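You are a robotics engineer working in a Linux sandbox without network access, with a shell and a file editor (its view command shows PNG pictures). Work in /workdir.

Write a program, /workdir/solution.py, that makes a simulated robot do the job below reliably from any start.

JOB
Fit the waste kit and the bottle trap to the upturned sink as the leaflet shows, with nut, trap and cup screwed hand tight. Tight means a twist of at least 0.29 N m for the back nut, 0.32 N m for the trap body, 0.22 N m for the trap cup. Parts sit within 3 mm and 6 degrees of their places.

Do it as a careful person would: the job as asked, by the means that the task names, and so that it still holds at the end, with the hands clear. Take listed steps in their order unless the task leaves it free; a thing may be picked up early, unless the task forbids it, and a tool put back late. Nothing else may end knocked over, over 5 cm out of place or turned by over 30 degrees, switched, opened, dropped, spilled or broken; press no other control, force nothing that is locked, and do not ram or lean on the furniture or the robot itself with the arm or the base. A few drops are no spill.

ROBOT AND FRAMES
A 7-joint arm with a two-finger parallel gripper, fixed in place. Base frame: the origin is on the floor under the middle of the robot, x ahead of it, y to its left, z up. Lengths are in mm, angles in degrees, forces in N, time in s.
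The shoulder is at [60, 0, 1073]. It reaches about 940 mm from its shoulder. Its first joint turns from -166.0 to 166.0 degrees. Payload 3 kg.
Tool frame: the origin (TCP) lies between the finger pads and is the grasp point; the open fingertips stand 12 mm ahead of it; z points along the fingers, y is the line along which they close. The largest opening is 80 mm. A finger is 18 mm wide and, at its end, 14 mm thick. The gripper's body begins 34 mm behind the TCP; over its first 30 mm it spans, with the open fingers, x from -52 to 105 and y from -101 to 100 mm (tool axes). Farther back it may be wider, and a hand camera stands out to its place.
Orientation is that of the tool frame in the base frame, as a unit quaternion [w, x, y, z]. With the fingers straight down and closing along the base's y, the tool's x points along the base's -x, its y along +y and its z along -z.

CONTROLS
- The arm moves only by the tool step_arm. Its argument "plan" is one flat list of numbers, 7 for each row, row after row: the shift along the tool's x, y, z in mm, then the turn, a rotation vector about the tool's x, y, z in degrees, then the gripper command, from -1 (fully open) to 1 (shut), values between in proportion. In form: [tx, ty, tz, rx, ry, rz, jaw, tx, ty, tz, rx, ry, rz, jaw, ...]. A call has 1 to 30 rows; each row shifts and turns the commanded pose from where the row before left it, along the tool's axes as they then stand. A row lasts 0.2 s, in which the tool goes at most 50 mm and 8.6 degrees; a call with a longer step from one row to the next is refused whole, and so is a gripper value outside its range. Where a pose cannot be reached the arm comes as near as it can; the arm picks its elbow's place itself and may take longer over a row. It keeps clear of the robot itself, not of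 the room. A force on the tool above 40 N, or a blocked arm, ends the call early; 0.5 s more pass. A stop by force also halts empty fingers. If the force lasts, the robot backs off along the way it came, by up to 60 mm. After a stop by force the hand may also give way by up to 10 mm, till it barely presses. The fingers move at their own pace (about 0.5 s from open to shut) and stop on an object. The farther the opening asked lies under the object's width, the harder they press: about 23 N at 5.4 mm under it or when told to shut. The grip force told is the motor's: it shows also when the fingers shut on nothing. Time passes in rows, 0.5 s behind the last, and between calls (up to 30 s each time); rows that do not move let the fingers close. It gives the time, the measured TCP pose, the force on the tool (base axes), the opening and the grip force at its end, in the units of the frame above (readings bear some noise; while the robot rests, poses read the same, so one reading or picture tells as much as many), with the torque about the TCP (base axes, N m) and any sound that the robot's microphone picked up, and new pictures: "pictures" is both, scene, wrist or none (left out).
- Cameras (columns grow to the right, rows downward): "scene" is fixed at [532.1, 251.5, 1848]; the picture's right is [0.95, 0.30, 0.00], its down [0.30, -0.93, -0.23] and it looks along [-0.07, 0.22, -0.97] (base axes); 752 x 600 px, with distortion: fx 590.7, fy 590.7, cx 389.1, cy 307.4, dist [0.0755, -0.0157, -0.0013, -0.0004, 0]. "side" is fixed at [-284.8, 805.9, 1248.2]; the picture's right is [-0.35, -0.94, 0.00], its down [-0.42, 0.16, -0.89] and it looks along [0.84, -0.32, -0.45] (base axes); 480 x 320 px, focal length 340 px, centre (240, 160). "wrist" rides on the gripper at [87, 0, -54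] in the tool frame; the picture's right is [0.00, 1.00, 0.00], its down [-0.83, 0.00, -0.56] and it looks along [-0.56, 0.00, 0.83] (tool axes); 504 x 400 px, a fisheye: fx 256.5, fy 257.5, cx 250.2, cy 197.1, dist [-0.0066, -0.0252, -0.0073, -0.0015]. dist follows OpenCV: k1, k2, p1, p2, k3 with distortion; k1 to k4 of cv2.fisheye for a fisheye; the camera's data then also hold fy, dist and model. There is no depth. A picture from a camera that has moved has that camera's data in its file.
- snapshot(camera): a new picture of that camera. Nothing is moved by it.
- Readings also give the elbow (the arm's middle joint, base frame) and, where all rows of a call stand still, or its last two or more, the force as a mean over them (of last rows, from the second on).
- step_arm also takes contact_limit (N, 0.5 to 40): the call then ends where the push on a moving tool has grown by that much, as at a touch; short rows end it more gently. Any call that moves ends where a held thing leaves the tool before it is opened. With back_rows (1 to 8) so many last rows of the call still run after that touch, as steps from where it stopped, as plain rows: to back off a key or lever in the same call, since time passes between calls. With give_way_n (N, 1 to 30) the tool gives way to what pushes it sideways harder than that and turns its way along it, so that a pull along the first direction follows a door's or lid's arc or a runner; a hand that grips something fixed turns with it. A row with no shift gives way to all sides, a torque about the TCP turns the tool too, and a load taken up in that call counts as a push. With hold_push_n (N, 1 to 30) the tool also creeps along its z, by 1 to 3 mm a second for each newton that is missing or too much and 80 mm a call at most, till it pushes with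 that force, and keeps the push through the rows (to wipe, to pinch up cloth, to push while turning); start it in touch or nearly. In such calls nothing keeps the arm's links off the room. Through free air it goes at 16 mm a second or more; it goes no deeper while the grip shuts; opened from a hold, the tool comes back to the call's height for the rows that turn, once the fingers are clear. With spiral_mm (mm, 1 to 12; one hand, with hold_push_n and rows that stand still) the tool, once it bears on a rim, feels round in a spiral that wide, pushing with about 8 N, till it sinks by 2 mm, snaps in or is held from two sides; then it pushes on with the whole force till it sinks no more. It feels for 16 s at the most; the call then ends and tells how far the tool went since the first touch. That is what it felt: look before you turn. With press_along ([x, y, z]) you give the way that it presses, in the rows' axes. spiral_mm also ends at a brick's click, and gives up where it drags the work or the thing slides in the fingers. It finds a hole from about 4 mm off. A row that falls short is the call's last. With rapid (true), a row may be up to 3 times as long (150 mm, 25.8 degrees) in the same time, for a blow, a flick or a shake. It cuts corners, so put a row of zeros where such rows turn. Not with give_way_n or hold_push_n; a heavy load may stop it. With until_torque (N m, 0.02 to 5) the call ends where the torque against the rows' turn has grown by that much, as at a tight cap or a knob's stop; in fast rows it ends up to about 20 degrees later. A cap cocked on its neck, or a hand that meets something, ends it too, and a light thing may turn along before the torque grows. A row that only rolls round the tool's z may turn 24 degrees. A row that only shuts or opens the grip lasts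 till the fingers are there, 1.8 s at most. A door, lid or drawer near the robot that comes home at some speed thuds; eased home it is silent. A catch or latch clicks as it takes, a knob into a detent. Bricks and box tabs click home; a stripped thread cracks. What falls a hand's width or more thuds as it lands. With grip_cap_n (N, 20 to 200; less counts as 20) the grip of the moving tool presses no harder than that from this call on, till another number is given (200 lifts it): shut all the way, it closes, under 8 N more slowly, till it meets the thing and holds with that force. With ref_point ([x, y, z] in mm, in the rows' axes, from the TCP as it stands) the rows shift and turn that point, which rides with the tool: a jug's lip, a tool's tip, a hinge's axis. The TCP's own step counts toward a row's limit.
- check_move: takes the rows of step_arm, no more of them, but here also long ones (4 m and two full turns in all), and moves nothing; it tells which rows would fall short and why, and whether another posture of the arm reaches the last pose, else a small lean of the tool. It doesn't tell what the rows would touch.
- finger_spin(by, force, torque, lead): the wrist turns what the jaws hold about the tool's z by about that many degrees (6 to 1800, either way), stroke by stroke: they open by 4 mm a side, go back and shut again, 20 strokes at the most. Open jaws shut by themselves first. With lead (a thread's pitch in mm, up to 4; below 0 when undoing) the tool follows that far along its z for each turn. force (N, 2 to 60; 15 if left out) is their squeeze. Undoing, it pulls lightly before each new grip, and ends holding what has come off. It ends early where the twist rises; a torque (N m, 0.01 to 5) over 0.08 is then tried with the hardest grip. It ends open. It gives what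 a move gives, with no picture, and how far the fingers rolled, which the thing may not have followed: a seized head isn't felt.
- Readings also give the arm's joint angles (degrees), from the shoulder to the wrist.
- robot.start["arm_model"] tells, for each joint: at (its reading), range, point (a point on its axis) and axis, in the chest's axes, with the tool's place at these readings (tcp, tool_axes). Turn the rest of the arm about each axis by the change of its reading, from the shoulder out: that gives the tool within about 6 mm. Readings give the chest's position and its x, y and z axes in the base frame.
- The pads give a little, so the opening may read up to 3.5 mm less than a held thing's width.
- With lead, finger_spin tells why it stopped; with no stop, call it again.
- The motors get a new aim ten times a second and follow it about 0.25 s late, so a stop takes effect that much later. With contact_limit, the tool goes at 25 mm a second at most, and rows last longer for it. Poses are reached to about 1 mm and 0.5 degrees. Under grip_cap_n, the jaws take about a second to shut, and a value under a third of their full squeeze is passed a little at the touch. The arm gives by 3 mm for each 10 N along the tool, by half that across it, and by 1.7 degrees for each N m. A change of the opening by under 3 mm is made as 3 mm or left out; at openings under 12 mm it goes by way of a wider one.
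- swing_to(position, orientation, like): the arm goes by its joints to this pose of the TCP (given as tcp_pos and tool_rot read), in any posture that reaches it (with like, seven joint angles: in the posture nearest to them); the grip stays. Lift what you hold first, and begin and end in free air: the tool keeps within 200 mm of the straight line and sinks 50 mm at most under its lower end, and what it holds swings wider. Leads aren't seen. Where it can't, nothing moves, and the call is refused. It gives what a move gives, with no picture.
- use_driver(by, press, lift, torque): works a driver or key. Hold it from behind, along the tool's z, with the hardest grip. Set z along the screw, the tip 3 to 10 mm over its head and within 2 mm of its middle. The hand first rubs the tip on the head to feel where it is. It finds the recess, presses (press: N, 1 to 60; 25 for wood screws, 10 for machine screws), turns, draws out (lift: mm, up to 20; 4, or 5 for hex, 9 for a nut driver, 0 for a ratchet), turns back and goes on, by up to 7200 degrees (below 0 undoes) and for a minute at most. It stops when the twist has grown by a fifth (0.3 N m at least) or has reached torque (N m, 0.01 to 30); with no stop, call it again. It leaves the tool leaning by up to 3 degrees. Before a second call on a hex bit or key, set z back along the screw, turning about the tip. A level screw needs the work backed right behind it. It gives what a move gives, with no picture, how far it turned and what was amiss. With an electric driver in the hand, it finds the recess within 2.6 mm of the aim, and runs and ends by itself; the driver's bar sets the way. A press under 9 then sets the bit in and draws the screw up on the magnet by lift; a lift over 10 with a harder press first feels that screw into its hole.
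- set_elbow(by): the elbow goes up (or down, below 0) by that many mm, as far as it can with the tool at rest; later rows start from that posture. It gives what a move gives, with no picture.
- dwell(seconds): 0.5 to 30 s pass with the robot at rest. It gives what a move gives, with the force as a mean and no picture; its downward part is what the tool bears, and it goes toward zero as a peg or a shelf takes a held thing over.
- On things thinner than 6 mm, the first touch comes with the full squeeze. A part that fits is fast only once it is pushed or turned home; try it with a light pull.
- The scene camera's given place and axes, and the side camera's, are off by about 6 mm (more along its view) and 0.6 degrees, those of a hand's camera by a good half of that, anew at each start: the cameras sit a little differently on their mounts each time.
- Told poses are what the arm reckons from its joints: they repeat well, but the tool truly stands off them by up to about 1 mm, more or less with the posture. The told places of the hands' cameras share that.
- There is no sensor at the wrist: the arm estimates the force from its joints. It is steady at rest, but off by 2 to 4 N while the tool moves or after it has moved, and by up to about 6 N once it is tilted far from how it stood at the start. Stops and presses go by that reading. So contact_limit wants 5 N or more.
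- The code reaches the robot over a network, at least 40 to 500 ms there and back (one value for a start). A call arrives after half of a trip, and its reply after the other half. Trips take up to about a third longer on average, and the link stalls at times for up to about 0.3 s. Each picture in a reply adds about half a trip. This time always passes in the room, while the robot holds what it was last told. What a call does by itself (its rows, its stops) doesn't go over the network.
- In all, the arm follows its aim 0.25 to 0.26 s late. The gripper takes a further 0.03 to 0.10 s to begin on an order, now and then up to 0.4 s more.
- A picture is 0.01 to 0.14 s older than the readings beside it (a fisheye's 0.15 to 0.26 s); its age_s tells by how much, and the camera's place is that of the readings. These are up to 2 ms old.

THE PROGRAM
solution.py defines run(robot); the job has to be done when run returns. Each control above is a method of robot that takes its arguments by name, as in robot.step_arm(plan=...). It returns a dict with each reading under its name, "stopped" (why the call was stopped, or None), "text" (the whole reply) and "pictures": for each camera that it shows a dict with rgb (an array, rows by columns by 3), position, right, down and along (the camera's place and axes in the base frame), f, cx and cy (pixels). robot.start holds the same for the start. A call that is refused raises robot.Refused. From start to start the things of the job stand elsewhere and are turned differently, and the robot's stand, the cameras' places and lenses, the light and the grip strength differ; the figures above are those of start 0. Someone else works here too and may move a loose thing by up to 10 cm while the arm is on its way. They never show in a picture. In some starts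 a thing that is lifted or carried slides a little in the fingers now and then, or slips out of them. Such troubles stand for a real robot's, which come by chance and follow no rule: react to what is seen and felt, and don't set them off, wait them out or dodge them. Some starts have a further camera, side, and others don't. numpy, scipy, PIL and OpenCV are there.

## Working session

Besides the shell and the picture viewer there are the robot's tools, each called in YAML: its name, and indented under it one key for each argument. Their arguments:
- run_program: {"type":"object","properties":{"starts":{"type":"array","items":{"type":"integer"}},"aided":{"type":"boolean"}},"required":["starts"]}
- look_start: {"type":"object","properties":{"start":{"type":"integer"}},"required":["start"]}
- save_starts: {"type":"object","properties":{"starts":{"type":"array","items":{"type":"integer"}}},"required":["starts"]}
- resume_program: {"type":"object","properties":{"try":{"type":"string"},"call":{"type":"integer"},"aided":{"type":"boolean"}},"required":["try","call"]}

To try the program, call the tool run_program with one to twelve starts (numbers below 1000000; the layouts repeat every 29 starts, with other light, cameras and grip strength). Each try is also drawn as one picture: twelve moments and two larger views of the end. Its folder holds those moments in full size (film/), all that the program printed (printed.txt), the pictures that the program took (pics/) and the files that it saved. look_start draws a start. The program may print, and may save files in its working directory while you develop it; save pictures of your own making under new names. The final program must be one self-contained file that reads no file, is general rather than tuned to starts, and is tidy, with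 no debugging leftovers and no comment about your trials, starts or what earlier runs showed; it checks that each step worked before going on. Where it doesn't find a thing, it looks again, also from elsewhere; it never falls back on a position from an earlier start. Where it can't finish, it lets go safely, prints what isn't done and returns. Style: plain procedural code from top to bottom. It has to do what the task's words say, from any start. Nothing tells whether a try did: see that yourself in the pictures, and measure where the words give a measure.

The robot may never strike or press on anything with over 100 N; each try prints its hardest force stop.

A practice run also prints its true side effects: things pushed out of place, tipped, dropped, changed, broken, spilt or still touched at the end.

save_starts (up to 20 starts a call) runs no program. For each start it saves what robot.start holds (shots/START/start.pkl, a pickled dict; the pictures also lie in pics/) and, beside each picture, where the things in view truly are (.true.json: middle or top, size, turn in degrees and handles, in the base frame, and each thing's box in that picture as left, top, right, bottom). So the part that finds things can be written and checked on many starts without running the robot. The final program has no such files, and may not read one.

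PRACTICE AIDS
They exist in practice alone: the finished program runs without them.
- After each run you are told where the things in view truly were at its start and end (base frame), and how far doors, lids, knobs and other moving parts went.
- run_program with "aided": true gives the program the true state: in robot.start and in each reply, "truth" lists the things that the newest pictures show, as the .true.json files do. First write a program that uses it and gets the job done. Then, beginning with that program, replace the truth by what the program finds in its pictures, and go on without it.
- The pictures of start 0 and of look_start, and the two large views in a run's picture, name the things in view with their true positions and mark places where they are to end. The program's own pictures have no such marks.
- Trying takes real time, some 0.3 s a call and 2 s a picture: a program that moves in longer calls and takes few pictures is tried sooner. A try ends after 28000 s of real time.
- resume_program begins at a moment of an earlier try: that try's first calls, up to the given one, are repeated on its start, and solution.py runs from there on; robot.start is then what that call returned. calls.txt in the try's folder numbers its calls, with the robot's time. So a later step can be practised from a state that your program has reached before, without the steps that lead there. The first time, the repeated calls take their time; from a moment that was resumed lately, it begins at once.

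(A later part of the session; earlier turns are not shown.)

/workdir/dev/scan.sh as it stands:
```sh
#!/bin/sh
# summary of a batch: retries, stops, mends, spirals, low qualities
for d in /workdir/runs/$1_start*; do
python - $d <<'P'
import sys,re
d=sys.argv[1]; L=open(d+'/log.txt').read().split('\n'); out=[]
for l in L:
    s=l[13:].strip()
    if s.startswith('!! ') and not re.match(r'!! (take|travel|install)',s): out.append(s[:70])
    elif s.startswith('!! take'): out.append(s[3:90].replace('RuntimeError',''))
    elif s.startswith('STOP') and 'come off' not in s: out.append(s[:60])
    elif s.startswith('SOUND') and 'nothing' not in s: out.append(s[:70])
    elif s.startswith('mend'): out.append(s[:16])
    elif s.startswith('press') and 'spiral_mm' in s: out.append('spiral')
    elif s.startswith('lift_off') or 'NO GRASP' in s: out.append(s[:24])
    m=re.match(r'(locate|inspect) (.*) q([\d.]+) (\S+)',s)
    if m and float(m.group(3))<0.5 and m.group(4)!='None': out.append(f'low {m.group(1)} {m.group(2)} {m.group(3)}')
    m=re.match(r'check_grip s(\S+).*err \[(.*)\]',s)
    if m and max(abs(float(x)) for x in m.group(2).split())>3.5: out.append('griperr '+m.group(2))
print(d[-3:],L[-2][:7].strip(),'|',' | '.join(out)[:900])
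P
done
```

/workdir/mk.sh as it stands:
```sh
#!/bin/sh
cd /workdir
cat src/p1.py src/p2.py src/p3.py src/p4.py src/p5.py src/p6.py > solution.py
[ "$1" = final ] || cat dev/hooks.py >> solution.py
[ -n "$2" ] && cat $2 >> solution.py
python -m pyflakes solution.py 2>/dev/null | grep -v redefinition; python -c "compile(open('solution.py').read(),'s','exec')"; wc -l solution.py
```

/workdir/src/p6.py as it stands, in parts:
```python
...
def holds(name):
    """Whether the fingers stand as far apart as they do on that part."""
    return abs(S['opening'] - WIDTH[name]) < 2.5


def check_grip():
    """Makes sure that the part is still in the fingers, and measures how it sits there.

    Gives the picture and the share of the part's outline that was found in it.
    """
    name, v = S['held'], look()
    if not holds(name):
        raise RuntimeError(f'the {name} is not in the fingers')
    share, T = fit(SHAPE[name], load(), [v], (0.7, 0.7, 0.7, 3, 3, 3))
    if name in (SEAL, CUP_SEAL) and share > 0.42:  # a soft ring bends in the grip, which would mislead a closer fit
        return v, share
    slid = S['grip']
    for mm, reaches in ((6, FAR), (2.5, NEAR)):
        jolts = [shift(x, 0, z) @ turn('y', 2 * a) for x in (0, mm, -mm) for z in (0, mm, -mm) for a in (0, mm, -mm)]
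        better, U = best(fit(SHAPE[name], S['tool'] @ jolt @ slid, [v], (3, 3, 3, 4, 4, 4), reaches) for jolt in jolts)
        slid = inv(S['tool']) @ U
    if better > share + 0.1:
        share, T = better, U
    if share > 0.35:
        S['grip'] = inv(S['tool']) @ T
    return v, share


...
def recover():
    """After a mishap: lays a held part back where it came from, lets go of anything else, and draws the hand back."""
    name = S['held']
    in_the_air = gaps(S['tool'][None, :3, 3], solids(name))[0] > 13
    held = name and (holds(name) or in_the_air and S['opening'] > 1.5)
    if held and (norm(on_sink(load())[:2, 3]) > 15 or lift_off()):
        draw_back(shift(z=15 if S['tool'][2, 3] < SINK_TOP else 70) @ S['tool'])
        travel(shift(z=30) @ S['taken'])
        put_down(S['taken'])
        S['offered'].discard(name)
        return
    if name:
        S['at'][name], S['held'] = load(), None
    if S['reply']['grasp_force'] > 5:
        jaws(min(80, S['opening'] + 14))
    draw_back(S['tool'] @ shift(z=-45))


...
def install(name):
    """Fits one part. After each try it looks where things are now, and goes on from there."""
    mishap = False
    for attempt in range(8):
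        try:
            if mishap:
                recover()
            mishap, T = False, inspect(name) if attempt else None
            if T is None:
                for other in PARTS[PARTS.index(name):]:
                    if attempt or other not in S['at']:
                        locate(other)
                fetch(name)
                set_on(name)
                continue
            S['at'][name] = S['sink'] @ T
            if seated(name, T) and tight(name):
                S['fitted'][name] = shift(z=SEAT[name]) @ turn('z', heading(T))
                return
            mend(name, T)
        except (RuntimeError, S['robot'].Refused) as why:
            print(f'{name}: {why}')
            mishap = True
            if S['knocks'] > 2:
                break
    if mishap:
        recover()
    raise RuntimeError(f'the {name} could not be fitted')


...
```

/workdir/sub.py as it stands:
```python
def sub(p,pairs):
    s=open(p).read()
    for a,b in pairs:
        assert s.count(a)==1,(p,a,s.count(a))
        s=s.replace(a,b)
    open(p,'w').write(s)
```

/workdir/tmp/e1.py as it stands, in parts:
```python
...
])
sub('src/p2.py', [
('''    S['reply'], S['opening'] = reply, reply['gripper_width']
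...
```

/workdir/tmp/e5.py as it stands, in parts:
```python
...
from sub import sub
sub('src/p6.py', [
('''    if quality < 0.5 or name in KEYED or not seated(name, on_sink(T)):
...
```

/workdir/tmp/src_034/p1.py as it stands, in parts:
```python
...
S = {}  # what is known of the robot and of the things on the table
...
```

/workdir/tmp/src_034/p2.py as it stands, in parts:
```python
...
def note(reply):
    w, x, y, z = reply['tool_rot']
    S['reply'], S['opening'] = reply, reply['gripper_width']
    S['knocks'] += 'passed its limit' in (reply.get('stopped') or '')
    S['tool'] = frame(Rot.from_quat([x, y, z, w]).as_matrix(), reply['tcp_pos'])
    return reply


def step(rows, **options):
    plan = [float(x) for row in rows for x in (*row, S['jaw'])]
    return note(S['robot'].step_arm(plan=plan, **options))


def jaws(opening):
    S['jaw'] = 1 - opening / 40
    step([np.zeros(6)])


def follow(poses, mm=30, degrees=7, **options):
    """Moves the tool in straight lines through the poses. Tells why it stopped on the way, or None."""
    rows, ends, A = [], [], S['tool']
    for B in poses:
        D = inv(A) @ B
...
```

run_program:
  starts: [179,180,181,182,183,184,185,186,187,188,189,190]
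  aided: true

```text
start 179: the program ran to its end; ended at 1825 s after 444 calls; force stops 3, the hardest at 62 N; side effects: ws trap is still touched; picture: runs/037_start179/film.png
truly, at the start (base frame, mm): rubber seal middle [184.0, 622.0, 762.0], turned -45.0 degrees; overflow collar middle [141.0, 810.0, 762.0], turned 114.0 degrees; slip washer middle [254.0, 693.0, 762.0], turned -45.0 degrees; dip tube middle [742.0, 368.0, 789.0], turned 133.0 degrees; cup seal middle [544.0, 262.0, 762.0], turned -45.0 degrees; back nut middle [39.0, 657.0, 759.0], turned 128.0 degrees; trap body middle [808.0, 256.0, 776.0], turned -53.0 degrees; trap cup middle [667.0, 210.0, 777.0], turned 61.0 degrees; upturned sink middle [426.0, 507.0, 835.0], turned -45.0 degrees; sink kit board middle [403.0, 488.0, 750.0], turned -45.0 degrees
truly, at the end (base frame, mm): rubber seal middle [492.0, 105.0, 850.0], turned 22.0 degrees; overflow collar middle [505.0, 92.0, 862.0], turned -40.0 degrees; slip washer middle [490.0, 101.0, 873.0], turned -154.0 degrees; dip tube middle [940.0, 234.0, 789.0], turned 137.0 degrees; cup seal middle [788.0, 74.0, 754.0], turned -21.0 degrees; back nut middle [488.0, 101.0, 882.0], turned -118.0 degrees; trap body middle [462.0, 171.0, 1016.0], turned -2.0 degrees; trap cup middle [878.0, 72.0, 777.0], turned 64.0 degrees; upturned sink middle [499.0, 107.0, 825.0], turned -39.0 degrees; sink kit board middle [593.0, 335.0, 750.0], turned -42.0 degrees
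trap body: stopped in row 4: the held thing left the tool; the commanded pose is now the measured one
trap body: the trap body is not in the fingers
trap body: stopped in row 17: the force on the tool passed its limit at 56 N (the readings are from after the stop); the commanded pose is now the measured one
trap body: the sink is not to be found
trap body: stopped in row 3: the force on the tool passed its limit at 44 N (the readings are from after the stop); the commanded pose is now the measured one
trap body: stopped in row 24: the force on the tool passed its limit at 62 N (the readings are from after the stop); the commanded pose is now the measured one
Stopped: the trap body could not be fitted. Not fitted: trap body, dip tube, cup seal, trap cup

start 180: the program ran to its end; ended at 1170 s after 387 calls; force stops 0; side effects: none; picture: runs/037_start180/film.png
truly, at the start (base frame, mm): rubber seal middle [219.0, 587.0, 762.0], turned -45.0 degrees; overflow collar middle [222.0, 817.0, 762.0], turned -158.0 degrees; slip washer middle [290.0, 658.0, 762.0], turned -45.0 degrees; dip tube middle [691.0, 160.0, 789.0], turned -57.0 degrees; cup seal middle [580.0, 227.0, 762.0], turned -45.0 degrees; back nut middle [147.0, 710.0, 759.0], turned 45.0 degrees; trap body middle [748.0, 269.0, 780.0], turned -164.0 degrees; trap cup middle [605.0, 128.0, 777.0], turned 52.0 degrees; upturned sink middle [462.0, 472.0, 835.0], turned -45.0 degrees; sink kit board middle [438.0, 453.0, 750.0], turned -45.0 degrees
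truly, at the end (base frame, mm): rubber seal middle [459.0, 473.0, 861.0], turned 0.0 degrees; overflow collar middle [471.0, 461.0, 873.0], turned -46.0 degrees; slip washer middle [458.0, 474.0, 885.0], turned -166.0 degrees; dip tube middle [459.0, 474.0, 974.0], turned 59.0 degrees; cup seal middle [459.0, 473.0, 980.0], turned -80.0 degrees; back nut middle [459.0, 473.0, 894.0], turned -22.0 degrees; trap body middle [470.0, 462.0, 946.0], turned -46.0 degrees; trap cup middle [459.0, 473.0, 1007.0], turned 164.0 degrees
trap cup: stopped in row 4: the held thing left the tool; the commanded pose is now the measured one
trap cup: the trap cup is not in the fingers
trap cup: the arm fell short

start 181: the program ran to its end; ended at 1041 s after 325 calls; force stops 0; side effects: none; picture: runs/037_start181/film.png
truly, at the start (base frame, mm): rubber seal middle [219.0, 587.0, 762.0], turned -45.0 degrees; overflow collar middle [183.0, 768.0, 762.0], turned 175.0 degrees; slip washer middle [290.0, 658.0, 762.0], turned -45.0 degrees; dip tube middle [563.0, 128.0, 789.0], turned 152.0 degrees; cup seal middle [580.0, 227.0, 762.0], turned -45.0 degrees; back nut middle [108.0, 617.0, 759.0], turned 70.0 degrees; trap body middle [785.0, 363.0, 773.0], turned -34.0 degrees; trap cup middle [764.0, 166.0, 777.0], turned -130.0 degrees; upturned sink middle [462.0, 472.0, 835.0], turned -45.0 degrees
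truly, at the end (base frame, mm): rubber seal middle [460.0, 472.0, 861.0], turned 10.0 degrees; overflow collar middle [473.0, 459.0, 873.0], turned -45.0 degrees; slip washer middle [459.0, 473.0, 885.0], turned -165.0 degrees; dip tube middle [459.0, 472.0, 974.0], turned -88.0 degrees; cup seal middle [460.0, 472.0, 980.0], turned 15.0 degrees; back nut middle [459.0, 473.0, 894.0], turned 122.0 degrees; trap body middle [470.0, 461.0, 946.0], turned -46.0 degrees; trap cup middle [459.0, 473.0, 1007.0], turned -158.0 degrees

start 182: the program ran to its end; ended at 1100 s after 354 calls; force stops 0; side effects: none; picture: runs/037_start182/film.png
truly, at the start (base frame, mm): rubber seal middle [290.0, 516.0, 762.0], turned -45.0 degrees; overflow collar middle [210.0, 567.0, 762.0], turned 50.0 degrees; slip washer middle [360.0, 587.0, 762.0], turned -45.0 degrees; dip tube middle [835.0, 355.0, 756.0], turned 133.0 degrees; cup seal middle [650.0, 156.0, 762.0], turned -45.0 degrees; back nut middle [257.0, 426.0, 759.0], turned 119.0 degrees; trap body middle [816.0, 223.0, 780.0], turned 103.0 degrees; trap cup middle [742.0, 36.0, 777.0], turned 114.0 degrees; upturned sink middle [533.0, 401.0, 835.0], turned -45.0 degrees; sink kit board middle [509.0, 382.0, 750.0], turned -45.0 degrees
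truly, at the end (base frame, mm): rubber seal middle [529.0, 405.0, 861.0], turned -163.0 degrees; overflow collar middle [542.0, 391.0, 873.0], turned -46.0 degrees; slip washer middle [529.0, 404.0, 885.0], turned 20.0 degrees; dip tube middle [529.0, 404.0, 974.0], turned -71.0 degrees; cup seal middle [529.0, 404.0, 980.0], turned -75.0 degrees; back nut middle [528.0, 405.0, 894.0], turned 84.0 degrees; trap body middle [539.0, 393.0, 946.0], turned -45.0 degrees; trap cup middle [528.0, 405.0, 1007.0], turned -125.0 degrees

start 183: the program ran to its end; ended at 1144 s after 344 calls; force stops 0; side effects: none; picture: runs/037_start183/film.png
truly, at the start (base frame, mm): rubber seal middle [254.0, 693.0, 762.0], turned -45.0 degrees; overflow collar middle [165.0, 651.0, 762.0], turned -17.0 degrees; slip washer middle [325.0, 764.0, 762.0], turned -45.0 degrees; dip tube middle [701.0, 347.0, 789.0], turned 4.0 degrees; cup seal middle [615.0, 333.0, 762.0], turned -45.0 degrees; back nut middle [128.0, 779.0, 759.0], turned 157.0 degrees; trap body middle [664.0, 247.0, 780.0], turned 25.0 degrees; trap cup middle [746.0, 187.0, 773.0], turned -126.0 degrees
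truly, at the end (base frame, mm): rubber seal middle [494.0, 581.0, 861.0], turned 22.0 degrees; overflow collar middle [506.0, 567.0, 873.0], turned -46.0 degrees; slip washer middle [493.0, 581.0, 885.0], turned 21.0 degrees; dip tube middle [493.0, 580.0, 974.0], turned -27.0 degrees; cup seal middle [493.0, 580.0, 980.0], turned 15.0 degrees; back nut middle [493.0, 581.0, 894.0], turned -152.0 degrees; trap body middle [504.0, 569.0, 946.0], turned -47.0 degrees; trap cup middle [493.0, 581.0, 1007.0], turned -64.0 degrees

start 184: the program ran to its end; ended at 1183 s after 339 calls; force stops 0; side effects: none; picture: runs/037_start184/film.png
truly, at the start (base frame, mm): rubber seal middle [184.0, 622.0, 762.0], turned -45.0 degrees; overflow collar middle [88.0, 597.0, 762.0], turned -40.0 degrees; slip washer middle [254.0, 693.0, 762.0], turned -45.0 degrees; dip tube middle [598.0, 351.0, 789.0], turned -31.0 degrees; cup seal middle [544.0, 262.0, 762.0], turned -45.0 degrees; back nut middle [261.0, 851.0, 759.0], turned 72.0 degrees; trap body middle [744.0, 388.0, 771.0], turned -141.0 degrees; trap cup middle [568.0, 104.0, 777.0], turned -59.0 degrees; upturned sink middle [426.0, 507.0, 835.0], turned -45.0 degrees
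truly, at the end (base frame, mm): rubber seal middle [423.0, 509.0, 861.0], turned -170.0 degrees; overflow collar middle [437.0, 496.0, 873.0], turned -45.0 degrees; dip tube middle [423.0, 510.0, 974.0], turned -63.0 degrees; cup seal middle [423.0, 508.0, 980.0], turned 12.0 degrees; back nut middle [423.0, 509.0, 894.0], turned 123.0 degrees; trap body middle [434.0, 498.0, 946.0], turned -46.0 degrees; trap cup middle [423.0, 509.0, 1007.0], turned 0.0 degrees

start 185: the program ran to its end; ended at 1145 s after 353 calls; force stops 0; side effects: none; picture: runs/037_start185/film.png
truly, at the start (base frame, mm): rubber seal middle [148.0, 658.0, 762.0], turned -45.0 degrees; overflow collar middle [62.0, 829.0, 762.0], turned -35.0 degrees; slip washer middle [219.0, 728.0, 762.0], turned -45.0 degrees; dip tube middle [676.0, 211.0, 789.0], turned 134.0 degrees; cup seal middle [509.0, 297.0, 762.0], turned -45.0 degrees; back nut middle [3.0, 711.0, 759.0], turned -23.0 degrees; trap body middle [695.0, 444.0, 775.0], turned 116.0 degrees; trap cup middle [590.0, 354.0, 777.0], turned -160.0 degrees; upturned sink middle [391.0, 542.0, 835.0], turned -45.0 degrees; sink kit board middle [367.0, 523.0, 750.0], turned -45.0 degrees
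truly, at the end (base frame, mm): rubber seal middle [389.0, 544.0, 861.0], turned 9.0 degrees; overflow collar middle [402.0, 530.0, 873.0], turned -45.0 degrees; slip washer middle [388.0, 543.0, 885.0], turned -162.0 degrees; dip tube middle [389.0, 544.0, 974.0], turned -169.0 degrees; cup seal middle [389.0, 543.0, 980.0], turned 13.0 degrees; back nut middle [389.0, 544.0, 894.0], turned 31.0 degrees; trap body middle [400.0, 532.0, 946.0], turned -46.0 degrees; trap cup middle [389.0, 544.0, 1007.0], turned 168.0 degrees

start 186: the program ran to its end; ended at 1178 s after 368 calls; force stops 0; side effects: none; picture: runs/037_start186/film.png
truly, at the start (base frame, mm): rubber seal middle [148.0, 516.0, 762.0], turned -45.0 degrees; overflow collar middle [199.0, 721.0, 762.0], turned -158.0 degrees; slip washer middle [219.0, 587.0, 762.0], turned -45.0 degrees; dip tube middle [748.0, 143.0, 789.0], turned -17.0 degrees; cup seal middle [509.0, 156.0, 762.0], turned -45.0 degrees; back nut middle [314.0, 670.0, 757.0], turned 164.0 degrees; trap body middle [719.0, 280.0, 775.0], turned 116.0 degrees; trap cup middle [641.0, 98.0, 777.0], turned 150.0 degrees; upturned sink middle [391.0, 401.0, 835.0], turned -45.0 degrees; sink kit board middle [368.0, 382.0, 750.0], turned -45.0 degrees
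truly, at the end (base frame, mm): rubber seal middle [388.0, 400.0, 861.0], turned -167.0 degrees; overflow collar middle [401.0, 386.0, 873.0], turned -45.0 degrees; slip washer middle [387.0, 400.0, 885.0], turned -170.0 degrees; dip tube middle [388.0, 399.0, 974.0], turned 101.0 degrees; cup seal middle [388.0, 400.0, 980.0], turned 15.0 degrees; back nut middle [388.0, 400.0, 894.0], turned 32.0 degrees; trap body middle [399.0, 388.0, 946.0], turned -45.0 degrees; trap cup middle [388.0, 400.0, 1007.0], turned 155.0 degrees

start 187: the program ran to its end; ended at 1077 s after 357 calls; force stops 0; side effects: none; picture: runs/037_start187/film.png
truly, at the start (base frame, mm): rubber seal middle [254.0, 622.0, 762.0], turned -45.0 degrees; overflow collar middle [230.0, 747.0, 762.0], turned 162.0 degrees; slip washer middle [325.0, 693.0, 762.0], turned -45.0 degrees; dip tube middle [856.0, 275.0, 789.0], turned 170.0 degrees; cup seal middle [615.0, 262.0, 762.0], turned -45.0 degrees; back nut middle [163.0, 600.0, 759.0], turned -127.0 degrees; trap body middle [742.0, 408.0, 779.0], turned 65.0 degrees; trap cup middle [767.0, 169.0, 777.0], turned 57.0 degrees; upturned sink middle [497.0, 507.0, 835.0], turned -45.0 degrees
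truly, at the end (base frame, mm): rubber seal middle [494.0, 510.0, 861.0], turned 10.0 degrees; overflow collar middle [507.0, 496.0, 873.0], turned -45.0 degrees; slip washer middle [493.0, 510.0, 885.0], turned -161.0 degrees; dip tube middle [494.0, 509.0, 974.0], turned -65.0 degrees; cup seal middle [494.0, 509.0, 980.0], turned 15.0 degrees; back nut middle [494.0, 509.0, 894.0], turned -139.0 degrees; trap body middle [505.0, 498.0, 946.0], turned -46.0 degrees; trap cup middle [494.0, 509.0, 1007.0], turned 136.0 degrees

start 188: the program ran to its end; ended at 1486 s after 457 calls; force stops 0; side effects: none; picture: runs/037_start188/film.png
truly, at the start (base frame, mm): rubber seal middle [219.0, 587.0, 762.0], turned -45.0 degrees; overflow collar middle [195.0, 738.0, 762.0], turned 126.0 degrees; slip washer middle [290.0, 658.0, 762.0], turned -45.0 degrees; dip tube middle [822.0, 261.0, 789.0], turned -112.0 degrees; cup seal middle [580.0, 227.0, 762.0], turned -45.0 degrees; back nut middle [69.0, 714.0, 757.0], turned 37.0 degrees; trap body middle [776.0, 160.0, 775.0], turned 159.0 degrees; trap cup middle [609.0, 89.0, 777.0], turned -61.0 degrees; upturned sink middle [462.0, 472.0, 835.0], turned -45.0 degrees
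truly, at the end (base frame, mm): rubber seal middle [459.0, 473.0, 861.0], turned 15.0 degrees; overflow collar middle [472.0, 461.0, 873.0], turned -46.0 degrees; slip washer middle [459.0, 472.0, 885.0], turned -165.0 degrees; dip tube middle [459.0, 473.0, 974.0], turned 3.0 degrees; cup seal middle [459.0, 473.0, 980.0], turned 8.0 degrees; back nut middle [459.0, 473.0, 894.0], turned 3.0 degrees; trap body middle [471.0, 462.0, 946.0], turned -45.0 degrees; trap cup middle [459.0, 473.0, 1007.0], turned 59.0 degrees
overflow collar: the overflow collar is no longer where it was
back nut: stopped in row 5: the held thing left the tool; the commanded pose is now the measured one
trap body: something is in the way to the trap body

start 189: the program ran to its end; ended at 1239 s after 393 calls; force stops 0; side effects: none; picture: runs/037_start189/film.png
truly, at the start (base frame, mm): rubber seal middle [290.0, 516.0, 762.0], turned -45.0 degrees; overflow collar middle [286.0, 699.0, 762.0], turned 51.0 degrees; slip washer middle [361.0, 587.0, 762.0], turned -45.0 degrees; dip tube middle [855.0, 148.0, 789.0], turned 120.0 degrees; cup seal middle [651.0, 156.0, 762.0], turned -45.0 degrees; back nut middle [127.0, 608.0, 759.0], turned 36.0 degrees; trap body middle [760.0, 233.0, 780.0], turned 30.0 degrees; trap cup middle [748.0, 58.0, 777.0], turned -29.0 degrees; upturned sink middle [533.0, 401.0, 835.0], turned -45.0 degrees; sink kit board middle [509.0, 382.0, 750.0], turned -45.0 degrees
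truly, at the end (base frame, mm): rubber seal middle [530.0, 401.0, 861.0], turned -168.0 degrees; overflow collar middle [543.0, 388.0, 873.0], turned -45.0 degrees; slip washer middle [530.0, 402.0, 885.0], turned 16.0 degrees; dip tube middle [529.0, 402.0, 974.0], turned 87.0 degrees; cup seal middle [530.0, 401.0, 980.0], turned 39.0 degrees; back nut middle [530.0, 401.0, 894.0], turned -91.0 degrees; trap body middle [541.0, 390.0, 946.0], turned -45.0 degrees; trap cup middle [530.0, 401.0, 1007.0], turned 90.0 degrees
back nut: the back nut is no longer where it was

start 190: the program ran to its end; ended at 1074 s after 302 calls; force stops 0; side effects: none; picture: runs/037_start190/film.png
truly, at the start (base frame, mm): rubber seal middle [184.0, 622.0, 762.0], turned -45.0 degrees; overflow collar middle [31.0, 641.0, 762.0], turned -71.0 degrees; slip washer middle [255.0, 693.0, 762.0], turned -45.0 degrees; dip tube middle [378.0, 305.0, 789.0], turned 53.0 degrees; cup seal middle [544.0, 262.0, 762.0], turned -45.0 degrees; back nut middle [250.0, 422.0, 759.0], turned -117.0 degrees; trap body middle [784.0, 201.0, 772.0], turned -18.0 degrees; trap cup middle [632.0, 317.0, 777.0], turned 77.0 degrees
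truly, at the end (base frame, mm): rubber seal middle [426.0, 507.0, 861.0], turned 30.0 degrees; overflow collar middle [438.0, 494.0, 873.0], turned -46.0 degrees; slip washer middle [425.0, 508.0, 885.0], turned -163.0 degrees; dip tube middle [426.0, 508.0, 974.0], turned 109.0 degrees; cup seal middle [426.0, 508.0, 980.0], turned 12.0 degrees; back nut middle [425.0, 508.0, 894.0], turned -65.0 degrees; trap body middle [436.0, 496.0, 946.0], turned -45.0 degrees; trap cup middle [425.0, 508.0, 1007.0], turned 44.0 degrees
```

```bash
cd /workdir; dev/scan.sh 037 | grep -v ^179; grep -n "back nut DONE" runs/037_start179/log.txt; awk '/back nut DONE/{f=1} f' runs/037_start179/log.txt | cut -c1-190 | head -70
```

```text
180 1170 | mend trap body v | STOP stopped in row 4: the held thing left the tool; the com | STOP stopped in row 1: the held thing left the tool; the com | !! check_grip : RuntimeError the trap cup is not in the fingers q 0.73 | take trap cup:  the trap cup is not in the fingers q 0.73 w 49.4 v97 | !! put_down : RuntimeError the arm fell short q 0.73 w 0.0 v97 | !! recover : RuntimeError the arm fell short q 0.73 w 0.0 v97
181 1041 | mend rubber seal
182 1100 | mend rubber seal
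183 1144 | griperr  0.1  4.3 -2.  | griperr -0.2  3.7 -1.8 | mend rubber seal | mend back nut v5 | mend trap body v
184 1183 | griperr -0.1 -0.4 -3.8 | griperr -1.1  0.4 -3.7 | griperr -2.8  3.6 -1.1 | mend rubber seal
185 1144 | mend rubber seal | mend trap body v
186 1178 | mend rubber seal
187 1077 | mend rubber seal
188 1486 | take overflow collar:  the overflow collar is no longer where it was q 0.85 | STOP stopped in row 5: the held thing left the tool; the com | take trap body:  something is in the way to the trap body q 0.66 w 64.6 v89
189 1239 | mend rubber seal | take back nut:  the back nut is no longer where it was q 0.55 w 72.4 v46 | mend trap body v
190 1074 | 
66:   517 c178  install === back nut DONE cpu 52 v52
   517 c178  install === back nut DONE cpu 52 v52
   517 c178   plan trap body tilt75 lean23 m38 room12.0 z45 -> [ 400. -120.] up lean75 v52
   533 c183    creep left 0.0  v53
   537 c186    check_grip s0.68 w52.9 [-42.5   0.1  16.7] h-90.3 l104.6 err [0.5 0.3 0.1] y-53.0 t85 v54
   548 c189   check_grip s0.74 w52.9 [-42.4   0.2  16.7] h-89.7 l104.5 err [-0.1 -0.3 -0.7] y-135.0 t1 v55
   554 c192    creep left 5.5 part [ 399.7 -150.2  -56.9] h-90.2 l0.1 v55
   555 c194    let_go [ 405.2 -150.5  -10.7] F[1.6, 3.4, -0.8] v55
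   556 c195   put_down [626.9  95.2 867.9] h136.0 l104.6 v55
   569 c200   locate trap body q0.77 [604.2 119.7 795.5] h-133.1 l0.0 err [ 0.7 -0.5  0.5] y-133.0 t0 v57
   569 c200   plan trap body tilt0 lean0 m38 room41.3 z46 v57
   585 c206    creep left 0.0  v58
   588 c208      STOP stopped in row 4: the held thing left the tool; the commanded pose is  [605.3 119.7 865.2] F [0.8, 0.0, -0.7]
   588 c208   !! take trap body: RuntimeError stopped in row 4: the held thing left the tool; the commanded pose is now the measured one q 0.77 w 0.0 v58
   590 c210   recover  v58
   606 c216    find_stack s0.87 [426.  508.1 851.9] h-45.0 l0.0 TRUE [427.0, 506.0, 835.0] y-45.0 t0 v61
   606 c216   inspect trap body q0.77 None TRUE [595.0, 111.0, 795.0] y-134.0 t0 v61
   618 c220   locate trap body q0.72 [606.  122.1 795.6] h-134.0 l0.0 err [0.4 0.1 0.6] y-134.0 t0 v63
   633 c224   locate dip tube q0.93 [743.  367.2 789.6] h-45.0 l0.0 err [ 1.  -0.8  0.6] y133.0 t0 v65
   644 c228   locate cup seal q0.83 [544.5 261.1 761.7] h-45.0 l0.0 err [ 0.5 -0.9 -0.3] y-45.0 t0 v67
   652 c232   locate trap cup q0.69 [667.1 209.5 777.5] h-45.0 l0.0 err [ 0.1 -0.5  0.5] y61.0 t0 v69
   652 c232   plan trap body tilt0 lean0 m39 room38.8 z46 v69
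   669 c239    creep left 0.0  v70
   672 c242       STOP stopped in row 1: the held thing left the tool; the commanded pose is  [606.2 121.8 865.6] F [0.8, 0.8, -0.3]
   672 c242    !! check_grip : RuntimeError the trap body is not in the fingers q 0.69 w 4.2 v71
   672 c242   !! take trap body: RuntimeError the trap body is not in the fingers q 0.69 w 4.2 v71
   680 c247     creep left 0.0 part [ 401.6 -145.7  -63.3] h-88.4 l0.3 v71
   686 c249     let_go [ 401.4 -146.1  -16. ] F[0.3, 0.3, 1.1] v71
   688 c250    put_down [606.8 120.6 885.9] h136.3 l179.7 v71
   688 c250   recover  v71
   707 c258    find_stack s0.76 [425.9 508.  851.9] h-45.1 l0.0 TRUE [427.0, 506.0, 835.0] y-45.0 t0 v74
   707 c258   inspect trap body q0.69 None TRUE [426.0, 526.0, 1011.0] y58.0 t2 v74
  1401 c347       STOP stopped in row 17: the force on the tool passed its limit at 56 N (the [456.  359.6 934.8] F [0.5, 0.6, -0.3]
  1401 c347    !! travel : RuntimeError stopped in row 17: the force on the tool passed its limit at 56 N (the readings are from after the stop); the commanded pose is now the measured one q
  1401 c347   !! locate trap body: RuntimeError stopped in row 17: the force on the tool passed its limit at 56 N (the readings are from after the stop); the commanded pose is now the measur
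  1402 c348   recover  v109
  1420 c356    find_stack s0.21 [425.9 508.  851.9] h-45.1 l0.0 TRUE [575.0, 242.0, 835.0] y-37.0 t0 v112
  1459 c368    calibrate False [573.1 243.6 852. ] h-37.1 l0.0 [ 1.4  4.  -1.5  0.3 -0.3 -0.3] v117
  1511 c384    calibrate False [573.  243.5 852. ] h-36.8 l0.0 [ 0.5  3.4 -1.6  0.1 -0.1 -0.1] v122
  1511 c384   !! inspect trap body: RuntimeError the sink is not to be found q 0.47 w 19.1 v122
  1516 c385   recover  v122
  1535 c394    find_stack s0.81 [572.9 243.3 852. ] h-37.2 l0.0 TRUE [575.0, 242.0, 835.0] y-37.0 t0 v125
  1535 c394   inspect trap body q0.47 None TRUE [586.0, 234.0, 1011.0] y-75.0 t5 v125
  1554 c400       STOP stopped in row 3: the force on the tool passed its limit at 44 N (the  [862.2  44.5 889. ] F [-1.8, -0.8, 3.1]
  1554 c400    !! travel : RuntimeError stopped in row 3: the force on the tool passed its limit at 44 N (the readings are from after the stop); the commanded pose is now the measured one q 
  1554 c400   !! locate trap body: RuntimeError stopped in row 3: the force on the tool passed its limit at 44 N (the readings are from after the stop); the commanded pose is now the measure
  1555 c401   recover  v126
  1574 c408    find_stack s0.78 [573.  243.6 852. ] h-37.4 l0.0 TRUE [575.0, 242.0, 835.0] y-37.0 t0 v129
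  1574 c408   inspect trap body q0.47 None TRUE [574.0, 262.0, 1010.0] y45.0 t5 v129
  1822 c443       STOP stopped in row 24: the force on the tool passed its limit at 62 N (the [445.3 166.6 929.5] F [-0.4, -1.3, 0.1]
  1822 c443    !! travel : RuntimeError stopped in row 24: the force on the tool passed its limit at 62 N (the readings are from after the stop); the commanded pose is now the measured one q
  1822 c443   !! locate trap body: RuntimeError stopped in row 24: the force on the tool passed its limit at 62 N (the readings are from after the stop); the commanded pose is now the measur
  1823 c444   recover  v142
  1823 c444  !! install trap body: RuntimeError the trap body could not be fitted q 0.18 w 19.1 v142
  1825 c445  END ['rubber seal', 'overflow collar', 'slip washer', 'back nut']
```

View /workdir/runs/037_start179/film.png

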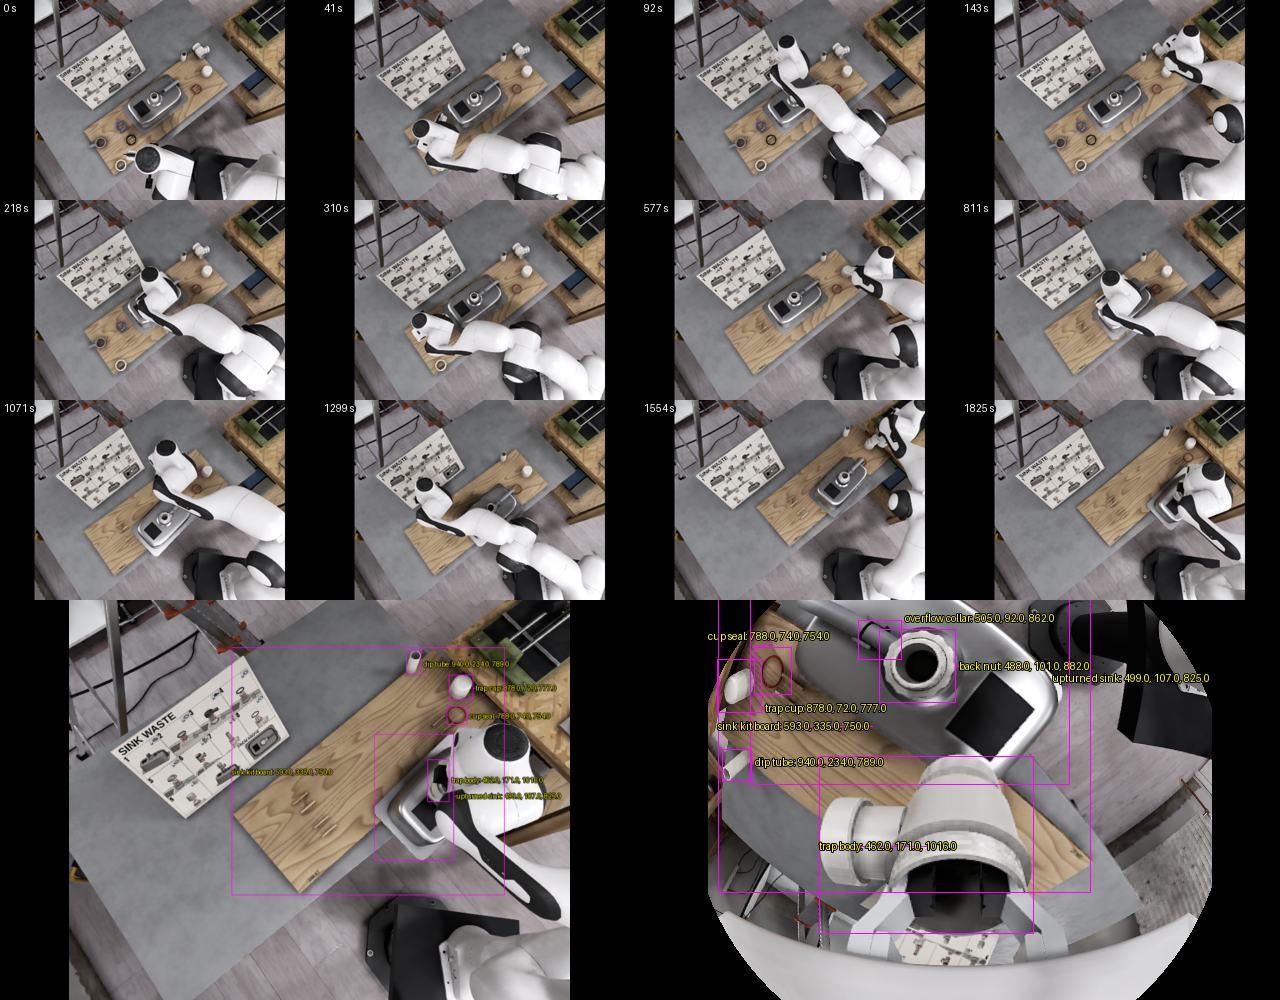

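```bash
cd /workdir && python - <<'E'
from sub import sub
sub('src/p2.py',[
('''    step([np.zeros(6)])


def follow''','''    step([np.zeros(6)])
    if S['opening'] < opening - 15:
        jaws(0)
        raise RuntimeError('the fingers have spread inside something')


def follow''')])
sub('src/p6.py',[
('''    if not holds(name):
        raise RuntimeError(f'the {name} is not in the fingers')''','''    if S['reply']['stopped'] or not holds(name):
        raise RuntimeError(f'the {name} is not in the fingers')'''),
('''    name = S['held']
    in_the_air''','''    name = S['held']
    note(S['robot'].dwell(seconds=1.5))  # fingers that have lost their part take a moment to shut
    in_the_air'''),
("for attempt in range(8):","for attempt in range(12):"),
])
E
for s in 180 183 185 189; do echo == $s; awk '/slip washer DONE/{f=1} /trap body DONE/{f=0} f' runs/037_start$s/log.txt | grep "spin\|inspect\|mend" | cut -c14-150 | sed 's/j\[.*//'; done; awk '/back nut DONE/{f=1} /trap body DONE/{f=0} f' runs/037_start188/log.txt | cut -c1-170 | head -20
```

```text
== 180
 spin ('back nut', 800, 0.35) False ['fingers rolled: 800.0'] [ 1.6 -0.3 53.2] w76.5 
 spin ('back nut', 800, 0.35) True ['fingers rolled: 601.0'] [ 1.7 -0.8 48.9] w76.3 
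 spin ('back nut', 35, 0.45) True ['fingers rolled: 18.0'] [ 1.3 -1.  49.3] w77.4 
 inspect back nut q0.68 [ 0.1 -0.1 41.6] h0.0 l0.3 TRUE [459.0, 473.0, 894.0] y-22.0 t0 v56
 spin ('trap body', 800, 0.38) False ['fingers rolled: 800.0'] [ -0.3  -0.7 142.5] w67.2 
 spin ('trap body', 800, 0.38) True ['fingers rolled: 291.0'] [ -0.3  -0.5 141.4] w67.5 
 spin ('trap body', 35, 0.54) False ['fingers rolled: 35.0'] [ -0.3  -0.1 141.3] w67.4 
 inspect trap body q0.67 [ 0.2  0.1 94.8] h6.4 l0.3 TRUE [471.0, 464.0, 947.0] y-39.0 t0 v68
  spin ('trap body', 800, 0.38) True ['fingers rolled: 1.0'] [  0.3   0.1 140. ] w67.5 
  spin ('trap body', 35, 0.54) False ['fingers rolled: 35.0'] [  0.4   0.2 140.2] w67.4 
 mend trap body v68
 inspect trap body q0.66 [ 0.2  0.1 94.9] h3.3 l0.1 TRUE [470.0, 463.0, 947.0] y-42.0 t0 v71
== 183
 spin ('back nut', 800, 0.35) False ['fingers rolled: 800.0'] [ 0.8  0.1 52.4] w76.8 
 spin ('back nut', 800, 0.35) True ['fingers rolled: 633.0'] [-0.   0.2 47.7] w76.5 
 spin ('back nut', 35, 0.45) False ['fingers rolled: 35.0'] [ 0.2  0.6 48. ] w76.5 
 inspect back nut q0.67 [-0.1  0.  42.3] h-0.0 l0.2 TRUE [495.0, 582.0, 894.0] y-152.0 t0 v52
  spin ('back nut', 800, 0.35) True ['fingers rolled: 1.0'] [-0.9  0.1 49.4] w76.5 
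  spin ('back nut', 35, 0.45) True ['fingers rolled: 0.0'] [-1.5  0.1 49.3] w76.2 
 mend back nut v52
 inspect back nut q0.66 [-0.2  0.1 41.9] h-0.0 l0.3 TRUE [494.0, 582.0, 894.0] y-152.0 t0 v55
 spin ('trap body', 800, 0.38) False ['fingers rolled: 800.0'] [  0.2  -0.4 141.6] w67.7 
 spin ('trap body', 800, 0.38) True ['fingers rolled: 270.0'] [  0.4  -1.1 139.1] w68.3 
 spin ('trap body', 35, 0.54) False ['fingers rolled: 35.0'] [  0.3  -1.3 139.1] w67.3 
 inspect trap body q0.65 [-0.1  0.2 94.9] h3.7 l0.4 TRUE [506.0, 571.0, 947.0] y-42.0 t0 v67
  spin ('trap body', 800, 0.38) True ['fingers rolled: 1.0'] [  0.2   0.4 140.3] w67.7 
  spin ('trap body', 35, 0.54) True ['fingers rolled: 1.0'] [  0.3   0.8 140.5] w67.0 
 mend trap body v67
 inspect trap body q0.69 [-0.   0.2 95. ] h-0.7 l0.3 TRUE [504.0, 570.0, 946.0] y-46.0 t0 v70
== 185
 spin ('back nut', 800, 0.35) False ['fingers rolled: 800.0'] [ 0.9 -0.4 52.9] w76.4 
 spin ('back nut', 800, 0.35) True ['fingers rolled: 601.0'] [ 1.3  0.2 49. ] w76.4 
 spin ('back nut', 35, 0.45) True ['fingers rolled: 15.0'] [ 1.1 -0.  48.9] w77.5 
 inspect back nut q0.6 [-0.2  0.2 41.8] h-0.0 l0.7 TRUE [389.0, 544.0, 894.0] y30.0 t0 v52
 spin ('trap body', 800, 0.38) False ['fingers rolled: 800.0'] [ -0.3  -0.9 141.5] w67.3 
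 spin ('trap body', 800, 0.38) True ['fingers rolled: 274.0'] [ -0.3  -0.5 140.1] w67.6 
 spin ('trap body', 35, 0.54) False ['fingers rolled: 35.0'] [ -0.1  -0.7 140.1] w67.3 
 inspect trap body q0.62 [-0.3  0.2 95.1] h4.4 l0.3 TRUE [401.0, 534.0, 947.0] y-41.0 t0 v69
  spin ('trap body', 800, 0.38) True ['fingers rolled: 1.0'] [ -0.5   0.  140.6] w67.6 
  spin ('trap body', 35, 0.54) False ['fingers rolled: 35.0'] [ -0.5   0.  140.4] w67.3 
 mend trap body v69
 inspect trap body q0.63 [-0.   0.1 94.9] h1.2 l0.4 TRUE [400.0, 533.0, 947.0] y-44.0 t0 v72
== 189
 inspect back nut q0.55 None TRUE [161.0, 570.0, 759.0] y35.0 t0 v49
 spin ('back nut', 800, 0.35) False ['fingers rolled: 800.0'] [ 1.8 -0.2 54.2] w76.6 
 spin ('back nut', 800, 0.35) True ['fingers rolled: 612.0'] [ 2.8 -0.6 50.3] w76.6 
 spin ('back nut', 35, 0.45) True ['fingers rolled: 14.0'] [ 2.6 -0.8 50.2] w77.3 
 inspect back nut q0.66 [-0.2  0.  41.9] h0.0 l0.8 TRUE [529.0, 401.0, 894.0] y-91.0 t0 v69
 spin ('trap body', 800, 0.38) False ['fingers rolled: 800.0'] [  0.2  -0.8 142.2] w67.5 
 spin ('trap body', 800, 0.38) True ['fingers rolled: 294.0'] [  0.6  -1.  140.3] w67.5 
 spin ('trap body', 35, 0.54) False ['fingers rolled: 35.0'] [  0.6  -1.4 140.2] w67.5 
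 inspect trap body q0.66 [-0.3  0.  94.7] h6.3 l0.4 TRUE [542.0, 391.0, 947.0] y-39.0 t0 v81
  spin ('trap body', 800, 0.38) True ['fingers rolled: 1.0'] [  0.2  -0.3 139.7] w67.5 
  spin ('trap body', 35, 0.54) False ['fingers rolled: 35.0'] [  0.2  -0.5 139.6] w67.5 
 mend trap body v81
 inspect trap body q0.72 [-0.2 -0.1 95. ] h3.7 l0.4 TRUE [541.0, 391.0, 947.0] y-41.0 t0 v84
   832 c264  install === back nut DONE cpu 88 v88
   832 c264   plan trap body tilt68 lean33 m42 room1.1 z46 -> [400.   0.] up lean68 v88
   852 c270    creep left 8.4  v89
   852 c270   !! take trap body: RuntimeError something is in the way to the trap body q 0.66 w 64.6 v89
   854 c271   recover  v89
   873 c278    find_stack s0.84 [460.  473.3 852. ] h-45.1 l0.0 TRUE [462.0, 471.0, 835.0] y-45.0 t0 v92
   873 c278   inspect trap body q0.66 None TRUE [777.0, 160.0, 775.0] y159.0 t78 v92
   888 c283   locate trap body q0.71 [791.1 154.2 774.8] h158.3 l78.1 err [-0.1 -0.1 -1. ] y159.0 t78 v94
   904 c288   locate dip tube q0.93 [825.5 258.3 789.3] h-44.6 l0.0 err [-0.5 -0.7  0.3] y-111.0 t0 v96
   918 c293   locate cup seal q0.84 [579.3 225.9 762. ] h-44.6 l0.0 err [-0.7 -0.1 -0. ] y-45.0 t0 v98
   928 c297   locate trap cup q0.69 [608.4  88.2 777.7] h-44.6 l0.0 err [-0.6 -0.8  0.7] y-61.0 t0 v100
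   928 c297   plan trap body tilt68 lean33 m41 room3.2 z48 -> [400.   0.] up lean68 v100
   946 c303    creep left 0.0  v101
   950 c306    check_grip s0.60 w52.1 [42.1  0.  28.7] h78.4 l111.9 err [ 1.2  0.7 -0.9] y158.0 t79 v102
   964 c309   check_grip s0.68 w52.1 [42.4  0.1 28.5] h78.6 l111.8 err [0.1 0.9 1.1] y-134.0 t0 v103
   970 c312    creep left 6.2 part [399.2 -26.1 -56.2] h-89.6 l0.2 v103
   972 c314    let_go [408.2 -31.5  -5.1] F[0.9, -0.9, -0.5] v103
   974 c315   put_down [733.  134.8 877.9] h-72.8 l111.8 v103
   987 c319   locate trap body q0.74 [724.  172.5 795.7] h-135.1 l0.0 err [0.2 0.7 0.7] y-135.0 t0 v105
   987 c319   plan trap body tilt0 lean0 m49 room46.2 z46 v105
```

```bash
cd /workdir; ./mk.sh
```

```text
1508 solution.py
```

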